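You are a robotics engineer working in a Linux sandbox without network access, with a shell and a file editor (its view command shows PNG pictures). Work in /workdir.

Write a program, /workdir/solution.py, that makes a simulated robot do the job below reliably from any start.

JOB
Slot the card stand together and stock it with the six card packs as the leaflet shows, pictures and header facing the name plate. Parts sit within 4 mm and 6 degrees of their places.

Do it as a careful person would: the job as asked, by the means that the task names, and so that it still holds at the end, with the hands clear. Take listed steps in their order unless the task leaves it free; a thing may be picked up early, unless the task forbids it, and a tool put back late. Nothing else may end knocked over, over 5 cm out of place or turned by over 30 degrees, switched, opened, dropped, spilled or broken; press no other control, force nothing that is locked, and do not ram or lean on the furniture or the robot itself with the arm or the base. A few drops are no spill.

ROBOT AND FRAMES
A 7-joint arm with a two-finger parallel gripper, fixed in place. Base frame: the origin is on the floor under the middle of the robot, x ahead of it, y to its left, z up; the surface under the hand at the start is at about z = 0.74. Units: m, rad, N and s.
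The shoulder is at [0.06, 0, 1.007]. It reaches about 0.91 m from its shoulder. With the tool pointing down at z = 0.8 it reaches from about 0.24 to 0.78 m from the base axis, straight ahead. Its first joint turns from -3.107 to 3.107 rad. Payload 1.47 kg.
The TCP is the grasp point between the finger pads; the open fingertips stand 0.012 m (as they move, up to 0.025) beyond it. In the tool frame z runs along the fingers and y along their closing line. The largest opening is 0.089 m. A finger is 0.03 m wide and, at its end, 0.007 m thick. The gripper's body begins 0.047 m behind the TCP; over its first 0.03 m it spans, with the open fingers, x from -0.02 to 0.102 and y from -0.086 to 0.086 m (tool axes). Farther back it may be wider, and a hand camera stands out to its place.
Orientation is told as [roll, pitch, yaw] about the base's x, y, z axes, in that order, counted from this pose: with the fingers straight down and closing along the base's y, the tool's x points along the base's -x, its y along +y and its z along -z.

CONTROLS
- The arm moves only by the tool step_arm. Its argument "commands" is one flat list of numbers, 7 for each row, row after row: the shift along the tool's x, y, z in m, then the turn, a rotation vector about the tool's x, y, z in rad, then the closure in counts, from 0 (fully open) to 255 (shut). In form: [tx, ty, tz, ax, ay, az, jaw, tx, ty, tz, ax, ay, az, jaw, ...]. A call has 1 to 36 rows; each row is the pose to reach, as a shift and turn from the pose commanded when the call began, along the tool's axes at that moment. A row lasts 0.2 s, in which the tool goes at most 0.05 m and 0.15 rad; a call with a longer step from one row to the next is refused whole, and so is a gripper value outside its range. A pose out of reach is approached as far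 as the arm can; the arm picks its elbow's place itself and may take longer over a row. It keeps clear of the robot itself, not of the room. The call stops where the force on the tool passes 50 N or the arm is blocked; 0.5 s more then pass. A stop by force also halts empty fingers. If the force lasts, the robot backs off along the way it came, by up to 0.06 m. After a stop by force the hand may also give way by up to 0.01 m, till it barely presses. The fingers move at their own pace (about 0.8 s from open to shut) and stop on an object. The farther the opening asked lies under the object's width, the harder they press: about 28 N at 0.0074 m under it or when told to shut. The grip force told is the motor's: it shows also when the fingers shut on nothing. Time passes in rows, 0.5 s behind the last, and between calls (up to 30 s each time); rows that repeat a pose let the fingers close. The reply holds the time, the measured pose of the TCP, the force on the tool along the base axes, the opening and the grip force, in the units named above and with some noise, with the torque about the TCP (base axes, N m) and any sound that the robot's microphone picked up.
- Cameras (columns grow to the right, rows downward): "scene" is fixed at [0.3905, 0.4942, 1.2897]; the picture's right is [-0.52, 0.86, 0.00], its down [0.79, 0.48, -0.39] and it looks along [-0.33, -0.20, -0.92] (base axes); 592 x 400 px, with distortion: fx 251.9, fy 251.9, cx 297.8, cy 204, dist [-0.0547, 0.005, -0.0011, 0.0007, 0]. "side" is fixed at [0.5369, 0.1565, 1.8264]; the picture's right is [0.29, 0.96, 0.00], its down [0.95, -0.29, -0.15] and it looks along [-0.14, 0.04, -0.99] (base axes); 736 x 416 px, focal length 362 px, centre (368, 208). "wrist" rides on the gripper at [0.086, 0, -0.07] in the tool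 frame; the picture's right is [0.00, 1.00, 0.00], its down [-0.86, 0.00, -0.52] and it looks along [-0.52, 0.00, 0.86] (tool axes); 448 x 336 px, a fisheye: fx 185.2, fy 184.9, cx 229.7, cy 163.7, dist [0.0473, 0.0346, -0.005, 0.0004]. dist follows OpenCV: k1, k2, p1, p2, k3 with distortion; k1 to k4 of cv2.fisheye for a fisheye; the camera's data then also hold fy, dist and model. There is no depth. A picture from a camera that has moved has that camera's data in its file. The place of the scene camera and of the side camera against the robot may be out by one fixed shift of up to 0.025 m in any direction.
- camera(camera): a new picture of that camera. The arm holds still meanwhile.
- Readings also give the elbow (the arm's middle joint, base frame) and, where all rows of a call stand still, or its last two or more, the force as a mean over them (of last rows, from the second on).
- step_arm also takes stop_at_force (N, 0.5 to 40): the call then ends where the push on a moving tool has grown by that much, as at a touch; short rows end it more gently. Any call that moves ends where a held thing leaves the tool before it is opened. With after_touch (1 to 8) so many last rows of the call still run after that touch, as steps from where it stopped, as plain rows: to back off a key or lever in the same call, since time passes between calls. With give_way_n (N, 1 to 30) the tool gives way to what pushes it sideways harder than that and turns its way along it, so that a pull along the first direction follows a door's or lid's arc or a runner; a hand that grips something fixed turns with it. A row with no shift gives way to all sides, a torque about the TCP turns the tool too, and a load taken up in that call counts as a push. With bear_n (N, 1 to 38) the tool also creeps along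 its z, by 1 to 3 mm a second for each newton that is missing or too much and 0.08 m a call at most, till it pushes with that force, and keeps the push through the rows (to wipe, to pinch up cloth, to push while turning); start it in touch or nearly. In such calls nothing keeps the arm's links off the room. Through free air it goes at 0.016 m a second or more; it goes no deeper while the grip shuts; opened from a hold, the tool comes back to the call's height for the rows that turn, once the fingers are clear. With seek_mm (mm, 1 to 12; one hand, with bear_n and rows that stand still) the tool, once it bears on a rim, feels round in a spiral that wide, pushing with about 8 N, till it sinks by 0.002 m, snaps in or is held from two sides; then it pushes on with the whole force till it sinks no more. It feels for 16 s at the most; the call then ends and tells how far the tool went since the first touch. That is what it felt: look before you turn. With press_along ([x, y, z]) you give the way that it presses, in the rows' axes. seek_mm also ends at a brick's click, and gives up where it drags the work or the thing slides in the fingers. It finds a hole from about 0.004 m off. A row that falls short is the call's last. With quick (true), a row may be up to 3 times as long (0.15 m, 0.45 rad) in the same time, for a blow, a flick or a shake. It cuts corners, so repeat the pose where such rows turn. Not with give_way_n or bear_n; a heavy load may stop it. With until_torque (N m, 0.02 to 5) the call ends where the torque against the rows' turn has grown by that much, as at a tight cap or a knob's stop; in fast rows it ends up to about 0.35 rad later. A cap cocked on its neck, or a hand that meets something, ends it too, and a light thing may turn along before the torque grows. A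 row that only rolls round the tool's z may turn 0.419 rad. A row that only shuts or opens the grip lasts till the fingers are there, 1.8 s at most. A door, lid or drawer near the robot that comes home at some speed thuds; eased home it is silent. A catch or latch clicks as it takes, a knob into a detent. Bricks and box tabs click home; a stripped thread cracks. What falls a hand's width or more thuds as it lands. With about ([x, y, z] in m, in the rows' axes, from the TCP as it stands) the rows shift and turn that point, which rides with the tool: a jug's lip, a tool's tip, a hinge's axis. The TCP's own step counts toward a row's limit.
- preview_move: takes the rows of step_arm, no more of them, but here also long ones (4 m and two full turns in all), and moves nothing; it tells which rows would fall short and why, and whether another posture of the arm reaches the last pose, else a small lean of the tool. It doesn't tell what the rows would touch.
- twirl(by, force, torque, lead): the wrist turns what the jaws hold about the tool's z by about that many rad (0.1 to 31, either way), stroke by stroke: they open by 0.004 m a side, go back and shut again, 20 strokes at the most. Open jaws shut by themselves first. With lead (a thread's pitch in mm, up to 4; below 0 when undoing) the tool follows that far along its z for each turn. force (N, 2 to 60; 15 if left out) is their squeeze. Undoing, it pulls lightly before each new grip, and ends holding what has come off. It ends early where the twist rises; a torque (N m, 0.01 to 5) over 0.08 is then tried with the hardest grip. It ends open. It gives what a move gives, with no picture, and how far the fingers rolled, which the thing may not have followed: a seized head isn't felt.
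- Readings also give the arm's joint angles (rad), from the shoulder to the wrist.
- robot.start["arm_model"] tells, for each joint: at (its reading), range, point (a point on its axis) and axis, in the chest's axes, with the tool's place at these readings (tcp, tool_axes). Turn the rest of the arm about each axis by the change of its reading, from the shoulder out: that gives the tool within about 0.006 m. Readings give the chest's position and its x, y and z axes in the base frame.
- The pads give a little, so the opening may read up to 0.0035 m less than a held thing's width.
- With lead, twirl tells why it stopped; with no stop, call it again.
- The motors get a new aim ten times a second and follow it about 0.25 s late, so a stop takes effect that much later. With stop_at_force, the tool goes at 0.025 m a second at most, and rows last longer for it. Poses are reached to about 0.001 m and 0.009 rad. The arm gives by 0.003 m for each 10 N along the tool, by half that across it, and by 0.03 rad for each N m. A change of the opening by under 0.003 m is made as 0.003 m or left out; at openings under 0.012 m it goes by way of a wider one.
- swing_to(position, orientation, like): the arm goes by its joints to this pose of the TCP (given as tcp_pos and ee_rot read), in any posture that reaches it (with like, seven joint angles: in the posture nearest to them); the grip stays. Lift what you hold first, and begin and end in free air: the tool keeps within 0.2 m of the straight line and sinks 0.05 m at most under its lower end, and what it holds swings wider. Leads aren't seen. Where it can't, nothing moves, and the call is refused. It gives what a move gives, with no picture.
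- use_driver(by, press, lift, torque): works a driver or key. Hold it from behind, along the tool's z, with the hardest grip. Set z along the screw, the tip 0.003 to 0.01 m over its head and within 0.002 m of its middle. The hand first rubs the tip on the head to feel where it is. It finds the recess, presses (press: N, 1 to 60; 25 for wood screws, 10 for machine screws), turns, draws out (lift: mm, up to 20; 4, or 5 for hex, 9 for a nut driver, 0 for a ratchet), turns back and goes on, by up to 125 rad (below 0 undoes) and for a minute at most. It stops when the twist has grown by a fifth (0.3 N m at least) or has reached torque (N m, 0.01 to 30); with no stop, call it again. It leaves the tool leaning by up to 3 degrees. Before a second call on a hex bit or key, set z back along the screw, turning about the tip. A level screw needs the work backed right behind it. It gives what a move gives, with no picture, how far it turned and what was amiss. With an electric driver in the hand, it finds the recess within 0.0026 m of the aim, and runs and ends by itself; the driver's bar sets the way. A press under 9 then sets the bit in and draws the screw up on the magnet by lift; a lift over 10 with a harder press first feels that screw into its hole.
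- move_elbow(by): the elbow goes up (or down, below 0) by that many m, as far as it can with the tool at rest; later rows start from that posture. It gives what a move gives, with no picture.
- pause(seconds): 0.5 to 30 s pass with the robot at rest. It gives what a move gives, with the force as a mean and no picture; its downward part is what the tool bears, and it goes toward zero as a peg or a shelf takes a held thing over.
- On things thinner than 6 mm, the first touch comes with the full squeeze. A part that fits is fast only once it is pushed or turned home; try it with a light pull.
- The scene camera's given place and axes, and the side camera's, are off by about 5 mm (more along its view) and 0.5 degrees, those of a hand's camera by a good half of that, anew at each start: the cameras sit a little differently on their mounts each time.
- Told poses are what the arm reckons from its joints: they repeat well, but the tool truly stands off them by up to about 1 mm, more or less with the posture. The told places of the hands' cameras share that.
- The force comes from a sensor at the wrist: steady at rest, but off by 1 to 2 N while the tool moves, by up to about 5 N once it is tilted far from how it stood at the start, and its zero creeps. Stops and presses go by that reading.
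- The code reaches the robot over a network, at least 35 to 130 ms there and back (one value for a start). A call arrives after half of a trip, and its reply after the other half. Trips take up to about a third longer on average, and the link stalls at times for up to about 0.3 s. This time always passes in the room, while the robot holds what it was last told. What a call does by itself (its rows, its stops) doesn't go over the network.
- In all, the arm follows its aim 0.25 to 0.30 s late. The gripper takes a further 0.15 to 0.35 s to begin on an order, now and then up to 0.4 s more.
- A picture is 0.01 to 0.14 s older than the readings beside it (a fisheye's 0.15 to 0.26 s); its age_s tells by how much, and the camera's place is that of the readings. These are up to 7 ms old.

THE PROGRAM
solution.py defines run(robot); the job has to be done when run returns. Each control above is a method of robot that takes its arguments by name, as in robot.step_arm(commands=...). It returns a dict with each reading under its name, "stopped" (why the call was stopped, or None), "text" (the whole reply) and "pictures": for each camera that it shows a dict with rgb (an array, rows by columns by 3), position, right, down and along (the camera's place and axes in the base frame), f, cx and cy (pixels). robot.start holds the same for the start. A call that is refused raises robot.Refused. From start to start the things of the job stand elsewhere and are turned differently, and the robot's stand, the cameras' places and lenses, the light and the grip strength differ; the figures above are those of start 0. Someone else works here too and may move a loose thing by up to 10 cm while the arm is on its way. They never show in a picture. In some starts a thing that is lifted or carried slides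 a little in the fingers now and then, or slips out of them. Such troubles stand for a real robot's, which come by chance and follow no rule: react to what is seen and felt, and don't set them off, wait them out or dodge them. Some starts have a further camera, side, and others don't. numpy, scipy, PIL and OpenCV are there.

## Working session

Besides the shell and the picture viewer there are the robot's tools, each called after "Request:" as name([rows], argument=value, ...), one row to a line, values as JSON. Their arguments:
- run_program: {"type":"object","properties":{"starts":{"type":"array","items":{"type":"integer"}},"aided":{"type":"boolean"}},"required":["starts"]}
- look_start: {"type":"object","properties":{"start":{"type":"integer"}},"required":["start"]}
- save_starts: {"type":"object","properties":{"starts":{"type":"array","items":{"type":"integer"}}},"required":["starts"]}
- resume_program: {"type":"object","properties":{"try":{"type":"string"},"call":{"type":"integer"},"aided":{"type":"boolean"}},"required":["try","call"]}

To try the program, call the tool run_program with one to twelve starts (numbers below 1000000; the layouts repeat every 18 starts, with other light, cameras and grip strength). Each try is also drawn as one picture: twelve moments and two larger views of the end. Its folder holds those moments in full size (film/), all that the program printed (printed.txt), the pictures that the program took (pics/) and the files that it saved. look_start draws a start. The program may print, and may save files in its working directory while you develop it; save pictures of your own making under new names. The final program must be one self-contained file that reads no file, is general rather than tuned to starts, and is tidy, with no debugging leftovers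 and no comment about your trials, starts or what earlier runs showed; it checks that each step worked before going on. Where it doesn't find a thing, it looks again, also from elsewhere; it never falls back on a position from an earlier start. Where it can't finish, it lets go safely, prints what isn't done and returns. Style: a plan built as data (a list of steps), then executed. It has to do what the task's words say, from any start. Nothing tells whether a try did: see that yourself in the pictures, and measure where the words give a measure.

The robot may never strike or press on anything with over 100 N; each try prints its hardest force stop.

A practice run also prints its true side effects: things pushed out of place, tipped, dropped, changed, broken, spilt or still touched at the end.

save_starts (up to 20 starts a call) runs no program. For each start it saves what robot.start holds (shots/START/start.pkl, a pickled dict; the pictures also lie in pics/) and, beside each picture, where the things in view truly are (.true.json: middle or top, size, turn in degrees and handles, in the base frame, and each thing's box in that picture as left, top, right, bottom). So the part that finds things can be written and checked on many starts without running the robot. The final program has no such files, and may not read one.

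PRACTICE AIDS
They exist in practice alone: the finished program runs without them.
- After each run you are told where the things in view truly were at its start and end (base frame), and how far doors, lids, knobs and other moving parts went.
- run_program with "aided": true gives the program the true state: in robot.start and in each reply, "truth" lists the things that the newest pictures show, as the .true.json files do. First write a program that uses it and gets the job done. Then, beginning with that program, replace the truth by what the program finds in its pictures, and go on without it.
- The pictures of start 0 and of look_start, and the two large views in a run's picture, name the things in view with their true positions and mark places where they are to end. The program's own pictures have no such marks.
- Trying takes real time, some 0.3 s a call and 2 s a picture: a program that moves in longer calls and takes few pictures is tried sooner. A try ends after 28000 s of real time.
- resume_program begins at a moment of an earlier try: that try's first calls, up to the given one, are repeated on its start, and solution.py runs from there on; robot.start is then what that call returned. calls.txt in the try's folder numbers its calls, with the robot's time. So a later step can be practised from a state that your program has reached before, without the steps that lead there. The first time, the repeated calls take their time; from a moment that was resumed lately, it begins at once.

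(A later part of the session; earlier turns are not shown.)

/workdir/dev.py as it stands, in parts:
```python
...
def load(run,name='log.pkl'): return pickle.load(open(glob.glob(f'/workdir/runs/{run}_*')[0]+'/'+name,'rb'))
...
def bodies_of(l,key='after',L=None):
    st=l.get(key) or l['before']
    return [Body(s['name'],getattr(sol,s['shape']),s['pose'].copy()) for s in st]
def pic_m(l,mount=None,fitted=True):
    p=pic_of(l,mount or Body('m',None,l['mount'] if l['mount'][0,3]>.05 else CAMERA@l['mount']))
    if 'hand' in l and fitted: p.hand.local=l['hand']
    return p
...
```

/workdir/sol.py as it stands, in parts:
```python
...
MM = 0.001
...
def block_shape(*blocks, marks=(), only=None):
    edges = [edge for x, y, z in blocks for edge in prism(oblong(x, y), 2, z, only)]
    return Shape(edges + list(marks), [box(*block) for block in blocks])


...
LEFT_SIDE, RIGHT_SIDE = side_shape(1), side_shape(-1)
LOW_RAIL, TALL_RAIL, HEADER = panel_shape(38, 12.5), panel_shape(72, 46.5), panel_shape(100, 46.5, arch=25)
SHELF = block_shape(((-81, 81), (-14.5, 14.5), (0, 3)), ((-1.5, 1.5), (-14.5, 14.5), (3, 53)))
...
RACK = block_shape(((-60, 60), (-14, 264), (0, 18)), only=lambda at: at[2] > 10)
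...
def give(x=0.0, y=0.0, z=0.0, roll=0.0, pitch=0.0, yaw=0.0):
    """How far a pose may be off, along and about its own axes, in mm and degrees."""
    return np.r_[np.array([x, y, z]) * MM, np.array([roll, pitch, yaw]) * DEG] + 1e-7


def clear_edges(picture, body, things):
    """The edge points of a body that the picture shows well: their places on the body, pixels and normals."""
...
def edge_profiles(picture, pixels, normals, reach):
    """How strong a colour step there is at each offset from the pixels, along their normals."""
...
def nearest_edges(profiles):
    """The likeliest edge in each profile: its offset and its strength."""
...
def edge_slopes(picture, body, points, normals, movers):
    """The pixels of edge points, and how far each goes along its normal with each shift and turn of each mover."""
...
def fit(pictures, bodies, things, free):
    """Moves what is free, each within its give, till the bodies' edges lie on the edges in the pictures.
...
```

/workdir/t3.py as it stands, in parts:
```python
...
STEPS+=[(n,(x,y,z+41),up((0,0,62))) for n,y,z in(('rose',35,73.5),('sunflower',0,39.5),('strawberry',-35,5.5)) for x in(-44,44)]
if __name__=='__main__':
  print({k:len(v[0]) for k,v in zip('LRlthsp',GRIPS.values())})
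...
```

View /workdir/v/s.png

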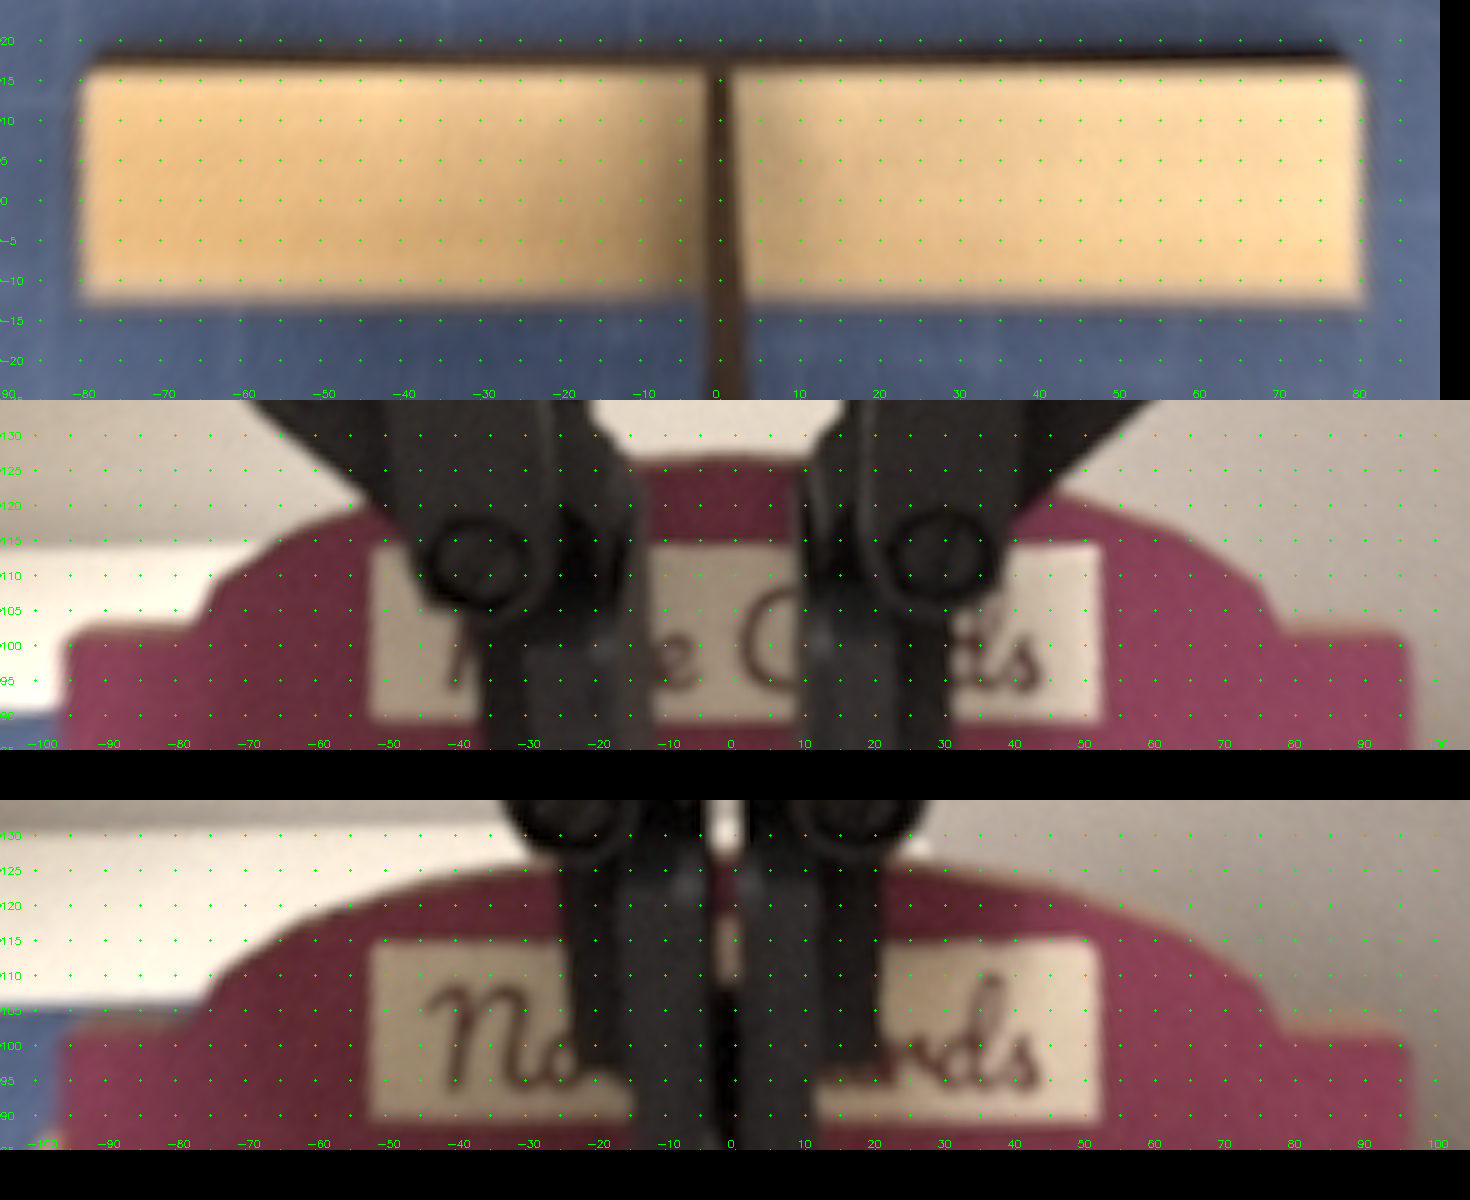

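```bash
cd /workdir && cat > t6.py <<'E'
from dev import *
import sys
def cost(P,bodies,things):
    c=n=0
    for p in P:
        for b in bodies:
            pts,px,nm=clear_edges(p,b,things)
            if len(pts):
                o,s=nearest_edges(edge_profiles(p,px,nm,2.5)); w=s>.06
                c+=np.minimum(o[w]**2,1).sum(); n+=w.sum()
    return np.sqrt(c/n)
def setup(run):
    L=load(run); B=bodies_of(L[9]); P=[pic_m(l) for l in L[:10]]; return L,B,P
if __name__=='__main__':
  for run in ('014','011'):
    L,B,P=setup(run)
    S=[b for b in B if b.shape is SHELF]; base=[b.local for b in S]
    for t,d,l,w in [(3,1.5,81,14.5),(4,2,81,14.5),(5,2,81,14.5),(4.5,2,81,14.5),(5,2.5,81,14.5),(5,2,80.5,14.5),(5,2,81,14.2),(4,2,81,14.2)]:
        sh=block_shape(((-l,l),(-w,w),(0,t)),((-d,d),(-w,w),(t,53)))
        for b,x in zip(S,base): b.shape=sh; b.local=x
        fit(P,S,B,{b:give(1,1,.05,.05,.05,1) for b in S})
        print(run,t,d,l,w,round(cost(P,S,B),3))
E
python3 t6.py
python3 - <<'E'
import os; os.chdir('/workdir')
from dev import *
# per-edge displacement for the sides and header
acc={}
for run in ('014','011'):
  L=load(run)
  for l in L:
    if 'hand' not in l: continue
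    B=bodies_of(l); p=pic_m(l)
    for b in B:
        if b.shape not in (LEFT_SIDE,RIGHT_SIDE,HEADER,TALL_RAIL,LOW_RAIL,RACK): continue
        pts,px,nm=clear_edges(p,b,B)
        if len(pts)<40: continue
        fit([p],[b],B,{b:give(1,1,1,.5,.5,.5)})
        pts,px,nm=clear_edges(p,b,B)
        o,s=nearest_edges(edge_profiles(p,px,nm,3)); J=edge_slopes(p,b,pts,nm,[b])[1][:,0,:3]*MM
        sh=b.shape; eid=np.cumsum(np.r_[0,np.diff(sh.order)<=0])
        for q,oo,ss,j in zip(pts,o,s,J):
            if ss<.1: continue
            k=np.abs(sh.points-q).sum(1).argmin(); mid=sh.points[eid==eid[k]].mean(0)/MM; tg=sh.tangents[k]
            thick=0 if sh in (LEFT_SIDE,RIGHT_SIDE) else 1
            if sh is not RACK and (abs(tg[thick])>.5): continue
            if sh is not RACK: mid[thick]=0
            if sh in (HEADER,TALL_RAIL,LOW_RAIL): j=j*(np.sign(mid[0]+1e-3),1,1); mid[0]=abs(mid[0]); tg=np.abs(tg)
            key=('side' if thick==0 else {HEADER:'head',TALL_RAIL:'tall',LOW_RAIL:'low',RACK:'rack'}[sh],tuple(mid.round(1)))
            n=np.cross(tg,np.eye(3)[thick if sh is not RACK else 2]); n=n*np.sign(n[np.abs(n).argmax()])
            if sh is HEADER and abs(tg[0])<.99 and abs(tg[2])<.99: n=np.array([tg[2],0,tg[0]])
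            if abs(j@n)>.35: acc.setdefault(key,[]).append((oo/(j@n),n))
for k in sorted(acc):
    v=np.array([a for a,_ in acc[k]])
    if len(v)>12: print(k[0],[float(x) for x in k[1]],acc[k][0][1].round(1),len(v),np.median(v).round(1))
E
```

```text
014 3 1.5 81 14.5 0.346
014 4 2 81 14.5 0.288
014 5 2 81 14.5 0.299
014 4.5 2 81 14.5 0.288
014 5 2.5 81 14.5 0.368
014 5 2 80.5 14.5 0.309
014 5 2 81 14.2 0.3
014 4 2 81 14.2 0.309
011 3 1.5 81 14.5 0.305
011 4 2 81 14.5 0.269
011 5 2 81 14.5 0.292
011 4.5 2 81 14.5 0.276
011 5 2.5 81 14.5 0.326
011 5 2 80.5 14.5 0.3
011 5 2 81 14.2 0.256
011 4 2 81 14.2 0.259
head [0.0, 0.0, 0.0] [0. 0. 1.] 122 0.1
head [8.9, 0.0, 124.7] [-0.  0.  1.] 345 0.0
head [26.3, 0.0, 123.4] [-0.1  0.   1. ] 289 0.1
head [42.3, 0.0, 121.0] [0.2 0.  1. ] 273 0.0
head [56.2, 0.0, 117.6] [0.3 0.  1. ] 204 -0.2
head [67.3, 0.0, 113.2] [0.4 0.  0.9] 99 -0.0
head [75.0, 0.0, 108.2] [0.7 0.  0.7] 73 -0.2
head [79.0, 0.0, 102.8] [0.9 0.  0.3] 31 -0.6
head [81.8, 0.0, 24.8] [ 1. -0. -0.] 244 -0.0
head [85.0, 0.0, 46.5] [0. 0. 1.] 17 0.3
head [88.2, 0.0, 24.8] [ 1. -0. -0.] 119 -0.1
head [89.0, 0.0, 1.5] [0.9 0.  0.4] 15 0.4
head [89.0, 0.0, 100.0] [0. 0. 1.] 274 0.0
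head [93.8, 0.0, 0.0] [0. 0. 1.] 26 0.1
head [98.0, 0.0, 50.0] [ 1. -0. -0.] 762 -0.0
low [0.0, 0.0, 0.0] [0. 0. 1.] 212 -0.1
low [0.0, 0.0, 38.0] [0. 0. 1.] 1169 0.0
low [98.0, 0.0, 19.0] [ 1. -0. -0.] 144 -0.0
rack [-60.0, 125.0, 18.0] [ 1. -0. -0.] 724 0.0
rack [0.0, -14.0, 18.0] [-0.  1. -0.] 553 0.0
rack [-0.0, 264.0, 18.0] [ 0.  1. -0.] 242 -0.0
rack [60.0, 125.0, 18.0] [1. 0. 0.] 1443 0.0
side [0.0, -64.9, 26.8] [-0.  1. -0.] 128 0.2
side [0.0, -61.0, 42.0] [-0.  0.  1.] 71 -0.0
side [0.0, -60.0, 11.5] [-0. -0.  1.] 17 0.0
side [0.0, -56.4, 40.5] [-0.   0.9  0.4] 25 -0.1
side [0.0, -55.7, 32.5] [0. 1. 0.] 37 0.1
side [0.0, -43.6, 42.0] [-0.  0.  1.] 40 -0.0
side [0.0, -34.6, 59.0] [-0.   1.  -0.3] 337 -0.1
side [0.0, -26.0, 76.0] [-0.  0.  1.] 75 -0.3
side [0.0, -21.4, 74.5] [-0.   0.9  0.4] 13 0.0
side [0.0, -20.7, 66.5] [0. 1. 0.] 63 0.0
side [0.0, -14.3, 66.5] [-0.  1. -0.] 15 -0.3
side [0.0, -8.6, 76.0] [-0.  0.  1.] 45 -0.1
side [0.0, 0.3, 93.0] [-0.   1.  -0.3] 457 -0.0
side [0.0, 9.0, 110.0] [-0.  0.  1.] 77 -0.0
side [0.0, 13.6, 108.5] [-0.   0.9  0.4] 28 -0.1
side [0.0, 14.3, 100.5] [0. 1. 0.] 95 0.2
side [0.0, 20.7, 100.5] [-0.  1. -0.] 28 -0.3
side [0.0, 26.4, 110.0] [-0.  0.  1.] 43 -0.1
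side [0.0, 35.0, 85.0] [-0. -0.  1.] 13 -0.8
side [0.0, 35.4, 127.0] [-0.   1.  -0.3] 303 -0.1
side [0.0, 44.0, 144.0] [-0.  0.  1.] 47 0.1
side [0.0, 48.6, 142.5] [-0.   0.9  0.4] 18 0.3
side [0.0, 49.3, 134.5] [0. 1. 0.] 34 0.4
side [0.0, 55.7, 134.5] [-0.  1. -0.] 26 0.1
side [0.0, 60.0, 11.5] [-0. -0.  1.] 13 -0.1
side [0.0, 61.1, 144.0] [-0.  0.  1.] 29 -0.1
side [0.0, 65.0, 77.8] [0. 1. 0.] 491 -0.0
tall [0.0, 0.0, 0.0] [0. 0. 1.] 300 -0.0
tall [0.0, 0.0, 72.0] [0. 0. 1.] 4854 0.0
tall [81.0, 0.0, 1.5] [ 0.9 -0.  -0.4] 31 -0.6
tall [81.8, 0.0, 24.8] [ 1. -0. -0.] 435 -0.1
tall [85.0, 0.0, 46.5] [0. 0. 1.] 36 -0.0
tall [88.2, 0.0, 24.8] [ 1. -0. -0.] 216 -0.1
tall [89.0, 0.0, 1.5] [ 0.9 -0.  -0.4] 13 0.4
tall [93.8, 0.0, 0.0] [0. 0. 1.] 28 0.3
tall [98.0, 0.0, 36.0] [ 1. -0. -0.] 949 0.1
```

```bash
cd /workdir && ls && wc -l src/*.py && cat src/a_geometry.py src/b_parts.py
```

```text
A3.pkl
base.py
build.sh
dev.py
lib0.py
meas.py
mount3.pkl
pics
runs
sheet.py
shots
sol.py
solution.py
src
start0
t1.py
t2.py
t3.py
t4.py
t5.py
t6.py
v
  145 src/a_geometry.py
  102 src/b_parts.py
  191 src/c_camera.py
  112 src/e_room.py
  148 src/f_grips.py
   78 src/g_arm.py
   19 src/h_plan.py
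  126 src/i_worker.py
   43 src/z_collect.py
   80 src/z_dev.py
   16 src/z_x.py
 1060 total
"""Slots the card stand together and stocks it with the six card packs."""
import functools
import itertools
from collections import namedtuple

import cv2
import numpy as np
from scipy.spatial.transform import Rotation

MM = 0.001
DEG = np.pi / 180
X, Y, Z = np.eye(3)


class Trouble(Exception):
    """Something did not go as it should."""


# ---------------------------------------------------------------- poses

def frame(rotation=np.eye(3), position=(0, 0, 0)):
    pose = np.eye(4)
    pose[:3, :3], pose[:3, 3] = rotation, position
    return pose


def shift(x=0.0, y=0.0, z=0.0):
    return frame(position=(x, y, z))


def turn(axis, angle):
    return frame(Rotation.from_rotvec(np.multiply(axis, angle)).as_matrix())


def flat(x, y, z, yaw):
    return shift(x, y, z) @ turn(Z, yaw)


def twist(step):
    return frame(Rotation.from_rotvec(step[3:]).as_matrix(), step[:3])


def untwist(pose):
    return np.r_[pose[:3, 3], Rotation.from_matrix(pose[:3, :3]).as_rotvec()]


def inverse(pose):
    return frame(pose[:3, :3].T, -pose[:3, :3].T @ pose[:3, 3])


def apply(pose, points):
    return np.asarray(points) @ pose[:3, :3].T + pose[:3, 3]


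def unit(vectors):
    return vectors / (np.linalg.norm(vectors, axis=-1, keepdims=True) + 1e-12)


def yaw_of(pose):
    return np.arctan2(pose[1, 0], pose[0, 0])


def wrap(angle):
    return (angle + np.pi) % (2 * np.pi) - np.pi


def apart(a, b):
    """Distance and angle between two poses."""
    step = untwist(inverse(a) @ b)
    return np.linalg.norm(step[:3]), np.linalg.norm(step[3:])


# ---------------------------------------------------------------- shapes

EDGE_SPACING = 1.25 * MM


def box(x, y, z):
    """A box from its spans in mm, as its middle and half size in m."""
    spans = np.array([x, y, z], float) * MM
    return np.array([spans.mean(1), np.ptp(spans, axis=1) / 2])


def oblong(u, v):
    return [(u[0], v[0]), (u[1], v[0]), (u[1], v[1]), (u[0], v[1])]


def prism(outline, axis, span, only=None):
    """Edges of an anticlockwise outline (mm) drawn out along an axis.

    An edge is its two ends and, for each of its faces, the normal and the way across.
    """
    w, u, v = np.roll(np.eye(3), -axis, axis=0)
    ring = [(a * u + b * v) * MM for a, b in outline]
    low, high = (w * s * MM for s in span)
    edges = []
    for k, here in enumerate(ring):
        before, after = ring[k - 1], ring[(k + 1) % len(ring)]
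        out, last = unit(np.cross(after - here, w)), unit(np.cross(here - before, w))
        depth = -out * min(np.ptp(np.array(ring) @ out), 0.03)
        edges.append((here + high, after + high, w, depth, out, low - high))
        edges.append((here + low, after + low, -w, depth, out, high - low))
        if np.cross(last, out) @ w > 0.5:
            edges.append((here + low, here + high, last, before - here, out, after - here))
    return [e for e in edges if only is None or only((e[0] + e[1]) / 2 / MM)]


def mark(outline, axis, level, facing):
    """Edges of an outline drawn on a face."""
    edges = prism(outline, axis, (level, level))
    normal = np.eye(3)[axis] * facing
    return [(a, b, normal, across, normal, -unit(across)) for a, b, n, across, _, _ in edges if n[axis] > 0.5]


class Shape:
    """A thing's edges, as points to look for in pictures, and the boxes that it fills."""

    def __init__(self, edges, boxes):
        self.boxes = np.array(boxes)
        rows, order = [], []
        for a, b, *faces in edges:
            half = max(0, int((np.linalg.norm(b - a) / 2 - 1.2 * MM) / EDGE_SPACING))
            order += range(-half, half + 1)
            rows += [[(a + b) / 2 + unit(b - a) * k * EDGE_SPACING, unit(b - a), *faces] for k in range(-half, half + 1)]
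        rows = np.array(rows).reshape(-1, 6, 3)
        self.points, self.tangents, self.order = rows[:, 0], rows[:, 1], np.array(order, int)
        self.normals, self.across = rows[:, [2, 4]], rows[:, [3, 5]]


class Body:
    """A thing with a pose, which may ride on another."""

    def __init__(self, name, shape, pose, parent=None):
        self.name, self.shape, self.local, self.parent = name, shape, pose, parent

    @property
    def pose(self):
        return self.local if self.parent is None else self.parent.pose @ self.local

    def put(self, pose, parent=None):
        self.parent = parent
        self.local = pose if parent is None else inverse(parent.pose) @ pose

    def chain(self):
        return [self] + (self.parent.chain() if self.parent else [])

# ---------------------------------------------------------------- the robot

SHOULDER = np.array([0.06, 0.0, 1.007])
DOWN = frame(np.diag([-1.0, 1.0, -1.0]))
CAMERA = shift(0.0863, 0, -0.0687) @ turn(Y, -31.18 * DEG) @ turn(Z, 90 * DEG)
FULL_OPENING = 0.0889


def fingertip(width):
    """How far the fingertips stand beyond the TCP at an opening."""
    return np.sqrt(0.055 ** 2 - (width / 2 - 0.009) ** 2) - 0.0299


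@functools.lru_cache(maxsize=64)
def hand_boxes(width):
    """The hand in the tool frame: each finger from its pad up, then body and wrist, and last the camera."""
    half, tip = width / 2 / MM, fingertip(width) / MM
    boxes = []
    for side in (1, -1):
        for wide, y, z in ((15.5, (0, 7), (39, 0)), (9, (7, 13.5), (39, 9.5)), (15.5, (0, 18), (52, 38)),
                           (13, (0, 35), (72, 51))):
            boxes.append(box((-wide, wide), (side * (half + y[0]), side * (half + y[1])), (tip - z[0], tip - z[1])))
        boxes.append(box((-8, 8), (side * 30, side * (52 + 0.78 * half)), (-85, -33 - 0.3 * half)))
    return np.array(boxes + [box((-27, 27), (-52, 52), (-90, -45)), box((-36, 36), (-52, 52), (-150, -90)),
                             box((-58, -30), (-22, 22), (-123, -81)), box((-52, 52), (-52, 52), (-290, -150)),
                             box((70, 113), (-14, 14), (-102, -62)), box((30, 80), (-7, 7), (-135, -88))])


def reach_left(tool):
    """How much farther the arm could stretch at this pose."""
    axis = tool[..., :3, 2]
    wrist = tool[..., :3, 3] - 0.247 * axis - SHOULDER
    return 0.6488 - np.hypot((wrist * axis).sum(-1), np.linalg.norm(np.cross(wrist, axis), axis=-1) - 0.076)


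# ---------------------------------------------------------------- the kit (mm)

TABLE, MAT = 0.740, 0.746
PLY = (-2.5, 2.5)
SLOT_ROWS = (-52.5, -17.5, 17.5, 52.5)
STEP_TOPS = (42, 76, 110, 144)


def notch(middle, mouth, floor):
    """A slot with a chamfered mouth, as it is met going anticlockwise round a panel."""
    way = np.sign(floor - mouth)
    half = [(4.7, mouth), (3.2, mouth + 3 * way), (3.2, floor)]
    return [(middle - way * w, v) for w, v in half] + [(middle + way * w, v) for w, v in half[::-1]]


def side_shape(inward):
    outline = [(-65, 11.5), (-55, 11.5), (-55, 0), (55, 0), (55, 11.5), (65, 11.5)]
    boxes, edges = [box(PLY, (-55, 55), (0, 12))], []
    for row, top in zip(SLOT_ROWS[::-1], STEP_TOPS[::-1]):
        outline += [(min(row + 13.1, 65), top), *notch(row, top, top - 16), (max(row - 12.4, -65), top)]
        boxes.append(box(PLY, (row - 12.4, 65), (max(top - 34, 11.5), top)))
        if top > STEP_TOPS[0]:
            boxes.append(box(PLY, (row - 17, row), (top - 34, top - 17)))
            ledge = sorted((2.5 * inward, 9.5 * inward)), (row - 28.5, row - 6.5), (top - 64, top - 59)
            boxes.append(box(*ledge))
            edges += prism(oblong(*ledge[:2]), 2, ledge[2], lambda at: abs(at[0]) > 4 and at[2] > top - 60)
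    return Shape(edges + prism(outline, 0, PLY), boxes)


def panel_shape(height, depth, arch=0):
    top = [(80 * np.cos(a), height + arch * np.sin(a)) for a in np.linspace(0, np.pi, 15)] if arch else []
    outline = [(-98, 0), *notch(-85, 0, depth), *notch(85, 0, depth), (98, 0), (98, height), *top, (-98, height)]
    boxes = [box((-98, 98), PLY, (0, height))]
    boxes += [box((-x, x), PLY, (height, z - 0.3)) for x, z in top[1:7]]
    return Shape(prism([(z, x) for x, z in outline[::-1]], 1, PLY), boxes)


def block_shape(*blocks, marks=(), only=None):
    edges = [edge for x, y, z in blocks for edge in prism(oblong(x, y), 2, z, only)]
    return Shape(edges + list(marks), [box(*block) for block in blocks])


PLINTH = block_shape(((-105, 105), (-75, 75), (-18, 0)), only=lambda at: at[2] > -5 and at[1] > -70,
                     marks=[edge for x in (-85, 85) for edge in mark(oblong((x - 3.2, x + 3.2), (-56, 56)), 2, 0, 1)])
LEFT_SIDE, RIGHT_SIDE = side_shape(1), side_shape(-1)
LOW_RAIL, TALL_RAIL, HEADER = panel_shape(38, 12.5), panel_shape(72, 46.5), panel_shape(100, 46.5, arch=25)
SHELF = block_shape(((-81, 81), (-14.5, 14.5), (0, 3)), ((-1.5, 1.5), (-14.5, 14.5), (3, 53)))
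PACK = block_shape(((-38, 38), (-10, 10), (-38, 38)))
RACK = block_shape(((-60, 60), (-14, 264), (0, 18)), only=lambda at: at[2] > 10)
LEAFLET = block_shape(((-211, 211), (0, 303), (-4, 0)))

# Places in the frame of the rack, whose origin lies on the mat under the first slot.
RACK_SLOTS = {
    "low rail": (LOW_RAIL, flat(0, 0, 0.006, 0)),
    "front tall rail": (TALL_RAIL, flat(0, 0.045, 0.006, 0)),
    "back tall rail": (TALL_RAIL, flat(0, 0.090, 0.006, 0)),
    "left side": (LEFT_SIDE, flat(0, 0.140, 0.006, -90 * DEG)),
    "right side": (RIGHT_SIDE, flat(0, 0.195, 0.006, -90 * DEG)),
    "header": (HEADER, flat(0, 0.250, 0.006, 0)),
}

# The bench, in a frame on the middle of the mat: mat, table and the bounds of the working space.
MAT_SIZE = np.array([0.774, 0.562])
BENCH = Shape([], [box((-387, 387), (-281, 281), (-6, 0)), box((-670, 620), (-300, 590), (-50, -6)),
                   box((650, 700), (-900, 900), (0, 900))])
LEAFLET_PLACE = shift(0.002, 0.085, 0.003) @ turn(X, 60 * DEG)
```

```bash
cd /workdir && cat src/c_camera.py src/e_room.py
```

```text
# ---------------------------------------------------------------- pictures

LENS_CIRCLE = 222
EDGE_NOISE = 0.8
PROFILE_STEP = 0.25


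class Picture:
    """A picture in linear light, with its lens, the hand that took it and the camera's mount on that hand."""

    def __init__(self, data, mount, width):
        self.rgb = data["rgb"].astype(np.float32) ** 2 / 255
        axes = np.array([data["right"], data["down"], data["along"]]).T
        told = frame(Rotation.from_matrix(axes).as_matrix(), data["position"])
        self.hand, self.mount, self.width = Body("hand", None, told @ inverse(CAMERA)), mount, width
        self.focal = np.array([data["f"], data.get("fy", data["f"])])
        self.centre = np.array([data["cx"], data["cy"]])
        self.dist = data.get("dist", np.zeros(5))
        self.fisheye = data.get("model") == "fisheye"

    @property
    def pose(self):
        return self.hand.pose @ self.mount.local

    def pixels(self, local):
        """Pixels of points given in the camera's frame."""
        k = self.dist
        if self.fisheye:
            off = np.hypot(local[..., 0], local[..., 1]) + 1e-12
            angle = np.arctan2(off, local[..., 2])
            a2 = angle * angle
            plane = local[..., :2] * (angle * (1 + a2 * (k[0] + a2 * (k[1] + a2 * (k[2] + a2 * k[3])))) / off)[..., None]
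        else:
            plane = local[..., :2] / np.maximum(local[..., 2:], 1e-3)
            r2 = np.minimum((plane * plane).sum(-1, keepdims=True), 4)
            plane = plane * (1 + r2 * (k[0] + r2 * k[1]))
        return plane * self.focal + self.centre

    def project(self, points):
        return self.pixels(apply(inverse(self.pose), points))

    def inside(self, pixels, margin=3):
        height, width = self.rgb.shape[:2]
        ok = (pixels > margin).all(-1) & (pixels[..., 0] < width - 1 - margin) & (pixels[..., 1] < height - 1 - margin)
        return ok & (np.linalg.norm(pixels - self.centre, axis=-1) < LENS_CIRCLE - margin) if self.fisheye else ok


def sample(image, pixels, method=cv2.INTER_LINEAR):
    grid = pixels.astype(np.float32).reshape(-1, pixels.shape[-2], 2)
    values = cv2.remap(image, grid, None, method)
    return values.reshape(pixels.shape[:-1] + image.shape[2:])


def hidden(eye, points, pose, boxes, grow=0.0):
    """Which points lie behind one of the boxes, seen from the eye."""
    back = inverse(pose)
    start = apply(back, points)
    way = apply(back, eye) - start
    way = np.where(np.abs(way) < 1e-9, 1e-9, way)[:, None]
    middle = (boxes[:, 0] - start[:, None]) / way
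    half = (boxes[:, 1] + grow) / np.abs(way)
    return (np.maximum((middle - half).max(-1), 0) < np.minimum((middle + half).min(-1), 1)).any(-1)


def give(x=0.0, y=0.0, z=0.0, roll=0.0, pitch=0.0, yaw=0.0):
    """How far a pose may be off, along and about its own axes, in mm and degrees."""
    return np.r_[np.array([x, y, z]) * MM, np.array([roll, pitch, yaw]) * DEG] + 1e-7


def clear_edges(picture, body, things):
    """The edge points of a body that the picture shows well: their places on the body, pixels and normals."""
    shape, pose, eye = body.shape, body.pose, picture.pose[:3, 3]
    to_camera = inverse(picture.pose) @ pose
    pixels = picture.pixels(apply(to_camera, shape.points))
    along = picture.pixels(apply(to_camera, shape.points + EDGE_SPACING * shape.tangents)) - pixels
    stride = np.ceil(2.2 / np.linalg.norm(along, axis=1).clip(1e-3)).astype(int)
    index = np.flatnonzero(picture.inside(pixels, 6) & (stride < 12) & (shape.order % stride == 0))
    points, normals = shape.points[index], unit(along)[:, ::-1] * (1, -1)
    facing = np.einsum("nkj,nj->nk", shape.normals[index], apply(inverse(pose), eye) - points) > 0
    spread = picture.pixels(apply(to_camera, points[:, None] + shape.across[index])) - pixels[index, None]
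    spread = np.abs(np.einsum("nkj,nj->nk", spread, normals[index])) * facing
    index = index[(spread >= 2.4).any(1) & ~((spread > 0.35) & (spread < 2.4)).any(1)]
    raised = apply(pose, shape.points + 0.3 * MM * shape.normals.sum(1))
    index = index[~hidden(eye, raised[index], pose, shape.boxes)]
    blockers = [(other.pose, other.shape.boxes, MM) for other in things if other is not body and other.shape is not BENCH]
    for other_pose, boxes, grow in [(picture.hand.pose, hand_boxes(picture.width)[:-2], 2 * MM), *blockers]:
        if len(index):
            index = index[~hidden(eye, raised[index] + 0.004 * unit(eye - raised[index]), other_pose, boxes, grow)]
    return shape.points[index], pixels[index], normals[index]


def edge_profiles(picture, pixels, normals, reach):
    """How strong a colour step there is at each offset from the pixels, along their normals."""
    count = int(reach / PROFILE_STEP) + 3
    lines = pixels[:, None] + PROFILE_STEP * np.arange(-count, count + 1)[:, None] * normals[:, None]
    sideways = (normals[:, ::-1] * (1, -1))[:, None]
    colours = sum(sample(picture.rgb, lines + k * sideways, cv2.INTER_CUBIC) for k in (-1, 0, 1)) / 3
    slope = colours[:, 6:] - colours[:, :-6]
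    grey = slope.mean(-1, keepdims=True)
    level = 1.6 * cv2.blur(colours.mean(-1), (21, 1))[:, 3:-3].clip(0) + 4
    return np.sqrt(grey[..., 0] ** 2 + 1.5 * ((slope - grey) ** 2).sum(-1)) / level


def nearest_edges(profiles):
    """The likeliest edge in each profile: its offset and its strength."""
    left, middle, right = profiles[:, :-2], profiles[:, 1:-1], profiles[:, 2:]
    at = PROFILE_STEP * (np.arange(middle.shape[1]) - middle.shape[1] // 2)
    rank = np.sqrt(middle) * np.exp(-(at / at[-1]) ** 2) * ((middle >= left) & (middle > right))
    rows, best = np.arange(len(profiles)), rank.argmax(1)
    left, middle, right = left[rows, best], middle[rows, best], right[rows, best]
    fine = 0.5 * (left - right) / np.minimum(left - 2 * middle + right, -1e-6)
    return at[best] + PROFILE_STEP * fine.clip(-0.8, 0.8), middle * (rank[rows, best] > 0)


def edge_slopes(picture, body, points, normals, movers):
    """The pixels of edge points, and how far each goes along its normal with each shift and turn of each mover."""
    back = inverse(picture.pose)
    local = apply(back @ body.pose, points)
    pixels = picture.pixels(local)
    slope = ((picture.pixels(local[:, None] + 1e-5 * np.eye(3)) - pixels[:, None]) * normals[:, None]).sum(-1) / 1e-5
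    rows = np.zeros((len(points), len(movers), 6))
    links = [(link, back @ link.pose, 1) for link in body.chain()]
    for link, pose, sign in [*links, (picture.hand, back @ picture.hand.pose, -1), (picture.mount, np.eye(4), -1)]:
        if link in movers:
            both = np.hstack([slope @ pose[:3, :3], np.cross(local - pose[:3, 3], slope) @ pose[:3, :3]])
            rows[:, movers.index(link)] += sign * both
    return pixels, rows


def search(profiles, offsets, slopes):
    """The move, in units of its give, that brings the most points onto edges; found by narrowing samples."""
    random = np.random.default_rng(0)
    spread = np.percentile(np.linalg.norm(slopes, axis=1), 80)
    tries, size = np.vstack([np.zeros(6), 1.2 * random.normal(size=(900, 6))]), 1.0
    while True:
        blur = int(0.3 * size * spread / PROFILE_STEP)
        table = cv2.dilate(profiles / (profiles + 0.1), np.ones((1, 2 * blur + 1)))
        at = ((offsets + tries @ slopes.T) / PROFILE_STEP + table.shape[1] / 2).astype(int).clip(0, table.shape[1] - 1)
        best = tries[np.argsort(0.15 * (tries ** 2).sum(1) - table[np.arange(len(table)), at].sum(1))[:20]]
        if size * spread < 0.7:
            return best[0]
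        size *= 0.4
        tries = np.vstack([best, np.repeat(best, 20, axis=0) + size * random.normal(size=(400, 6))])


def fit(pictures, bodies, things, free):
    """Moves what is free, each within its give, till the bodies' edges lie on the edges in the pictures.

    Gives, for each body, the share and the number of its visible edge points that were found.
    """
    movers, sigma = list(free), np.array(list(free.values()))
    total = np.zeros_like(sigma)

    def visible():
        sights = [(picture, body, *clear_edges(picture, body, things)) for picture in pictures for body in bodies]
        return [sight for sight in sights if len(sight[2])]

    def advance(step):
        total[:] += step
        for mover, part in zip(movers, step * sigma):
            mover.local = mover.local @ twist(part)

    sights = visible()
    if sights and movers:
        slopes = np.vstack([edge_slopes(p, body, points, normals, movers)[1] for p, body, points, _, normals in sights]) * sigma
        spread = np.linalg.norm(slopes, axis=2)
        reach = min(3 * np.percentile(np.linalg.norm(spread, axis=1), 99) + 2, 40)
        profiles = np.vstack([edge_profiles(p, pixels, normals, reach) for p, _, _, pixels, normals in sights])
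        step = np.zeros_like(sigma)
        for k in np.flatnonzero(spread.max(0) > 1):
            mine = spread[:, k] > 1e-3
            step[k] = search(profiles[mine], np.einsum("nmj,mj->n", slopes[mine], step), slopes[mine, k])
        advance(step)
    for reach in (3, 2, 1.75)[:3 if movers else 1]:
        matches, found = [], {body: np.zeros(2) for body in bodies}
        for picture, body, points, pixels, normals in visible():
            offset, strength = nearest_edges(edge_profiles(picture, pixels, normals, reach))
            weight = np.clip((strength - 0.035) / 0.1, 0, 1)
            found[body] += ((weight > 0.1) & (np.abs(offset) < 1)).sum(), len(points)
            matches.append((picture, body, points, pixels + offset[:, None] * normals, normals, weight))
        for scale in np.geomspace(reach / 2, reach / 4.5, 3 if movers else 0):
            matrix, vector = np.eye(total.size), -total.ravel()
            for picture, body, points, target, normals, weight in matches:
                pixels, rows = edge_slopes(picture, body, points, normals, movers)
                rows, miss = (rows * sigma).reshape(len(points), -1), ((target - pixels) * normals).sum(1)
                trust = weight / (1 + (miss / scale) ** 2) ** 2 / EDGE_NOISE ** 2
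                matrix += rows.T @ (rows * trust[:, None])
                vector += rows.T @ (trust * miss)
            advance(np.linalg.solve(matrix, vector).reshape(total.shape))
    return {body: (hits / max(count, 1), int(hits)) for body, (hits, count) in found.items()}

# ---------------------------------------------------------------- room for the hand

class Room:
    """The boxes that the hand has to keep clear of."""

    def __init__(self, bodies):
        self.bodies = bodies
        self.axes = np.array([body.pose[:3, :3] for body in bodies for _ in body.shape.boxes])
        self.middles = np.concatenate([apply(body.pose, body.shape.boxes[:, 0]) for body in bodies])
        self.halves = np.concatenate([body.shape.boxes[:, 1] for body in bodies])

    def gap(self, pose, boxes, enough=0.03):
        """The least distance between these boxes and the room; below zero where they overlap."""
        spans = self.middles - apply(pose, boxes[:, 0])[:, None]
        outside = np.maximum(np.abs(np.einsum("nmj,mjk->nmk", spans, self.axes)) - self.halves, 0)
        mine, theirs = np.nonzero(np.linalg.norm(outside, axis=2) - np.linalg.norm(boxes[:, 1], axis=1)[:, None] < enough)
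        if not len(mine):
            return enough
        other = np.einsum("ji,pjk->pki", pose[:3, :3], self.axes[theirs])
        own = np.broadcast_to(np.eye(3), other.shape)
        axes = np.concatenate([own, other, np.cross(own[:, :, None], other[:, None]).reshape(-1, 9, 3)], axis=1)
        length = np.linalg.norm(axes, axis=2)
        distance = np.abs(np.einsum("paj,pj->pa", axes, spans[mine, theirs] @ pose[:3, :3]))
        distance -= np.einsum("paj,pj->pa", np.abs(axes), boxes[mine, 1])
        distance -= np.einsum("pak,pk->pa", np.abs(np.einsum("paj,pkj->pak", axes, other)), self.halves[theirs])
        return min(enough, np.where(length > 0.05, distance / (length + 1e-9), -1).max(1).min())


def to_polar(tool):
    """A tool pose as radius, bearing and height, its lean and its spin, the last two as the arm sees them."""
    x, y, _ = tool[:3, 3] - SHOULDER
    bearing = np.arctan2(y, x)
    rotation = turn(Z, -bearing) @ tool @ DOWN
    axis = np.cross(Z, rotation[:3, 2])
    lean = unit(axis) * np.arctan2(np.linalg.norm(axis), rotation[2, 2])
    spin = wrap(yaw_of(turn(lean, -1) @ rotation) - np.pi)
    return np.array([np.hypot(x, y), bearing, tool[2, 3], lean[0], lean[1], spin])


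def from_polar(polar):
    radius, bearing, height, lean_x, lean_y, spin = polar
    return flat(SHOULDER[0], 0, height, bearing) @ shift(radius) @ turn((lean_x, lean_y, 0), 1) @ turn(Z, spin + np.pi) @ DOWN


def within_reach(polar, spare=0.01):
    """The pose, drawn in towards the shoulder as far as the arm needs."""
    polar = np.array(polar)
    while reach_left(from_polar(polar)) < spare and polar[0] > 0.3:
        polar[0] -= 0.003
    return from_polar(polar)


def line(start, end, stride=0.02):
    """Poses along the straight way from one pose to another."""
    distance, angle = apart(start, end)
    count = int(max(distance / stride, angle / (4 * stride))) + 1
    step = untwist(inverse(start) @ end)
    return [start @ twist(step * k / count) for k in range(1, count + 1)]


def strain(tools):
    """How awkward poses are for the arm: leaning, stretched out, folded up or at the end of the wrist's turn."""
    spans = (tools[..., :3, 3] - SHOULDER) * (1, 1, 0)
    outward, across, along = unit(spans), tools[..., :3, 0], tools[..., :3, 2]
    lean = np.arccos(np.clip(-along[..., 2], -1, 1))
    spin = np.abs(np.arctan2(np.cross(outward, across)[..., 2], (outward * across).sum(-1)))
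    room_behind = np.linalg.norm(spans, axis=-1) - 0.35 * (outward * along).sum(-1)
    spare = reach_left(tools)
    cost = (lean / (45 * DEG)) ** 2 + 2 * np.clip(1 - spare / 0.015, 0, 1) + 2 * np.clip((spin / DEG - 160) / 12, 0, 1)
    cost = cost + 30 * np.clip(0.4 - room_behind, 0, None) * np.clip(lean / (20 * DEG), 0, 1) ** 2
    return np.where((lean > 66 * DEG) | (spare < MM) | (across[..., 2] < -0.6), np.inf, cost)


def vantage(eye, target, spins=range(-150, 151, 30)):
    """The easiest tool pose from which the camera looks from about this place at the target."""
    along = unit(np.subtract(target, eye))
    poses = []
    for spin in spins:
        inward = -turn(Z, np.arctan2(eye[1], eye[0] - SHOULDER[0]) + spin * DEG)[:3, 0]
        down = unit(inward - along * (inward @ along))
        wanted = frame(np.array([np.cross(down, along), down, along]).T, eye) @ inverse(CAMERA)
        pose = within_reach(to_polar(wanted), 0.015)
        poses.append((strain(pose) + 15 * apart(pose, wanted)[0] + abs(spin) / 300, spin, pose))
    return min(poses)[2]


def arch_over(start, end, height, spin_from):
    """Three legs: up to a height, across round the shoulder, and down. The wrist stays within its turn."""
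    first, last = to_polar(start), to_polar(end)
    first[5] = spin_from
    spare = min(0.01, reach_left(start), reach_left(end)) - 1e-4
    corners = [first, first.copy(), last.copy(), last]
    corners[1][2], corners[2][2] = max(height, first[2]), max(height, last[2])
    legs = []
    for a, b in zip(corners, corners[1:]):
        count = int(np.linalg.norm((b - a) * (1, 0.65, 1, 0.25, 0.25, 0.18)) / 0.015 + 0.95)
        legs.append([within_reach(a + (b - a) * k / count, spare) for k in range(1, count + 1)])
    return legs


def route(room, load, start, end, spin_from, margin=0.025):
    """The lowest way between two poses that keeps the load, boxes with their seats on the tool, clear of the room."""
    def gap(tool):
        return min(room.gap(tool @ seat, boxes) for seat, boxes in load)

    needs = min(gap(start), 0.003) - 1.5 * MM, margin, min(gap(end), 0.003) - 1.5 * MM
    for height in np.arange(min(start[2, 3], end[2, 3]), 1.2, 0.015):
        legs = arch_over(start, end, height, spin_from)
        if all(gap(pose) >= needs[k] for k in (1, 0, 2) for pose in legs[k]):
            return [pose for leg in legs for pose in leg] + [end]
    raise Trouble("there is no free way")
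```

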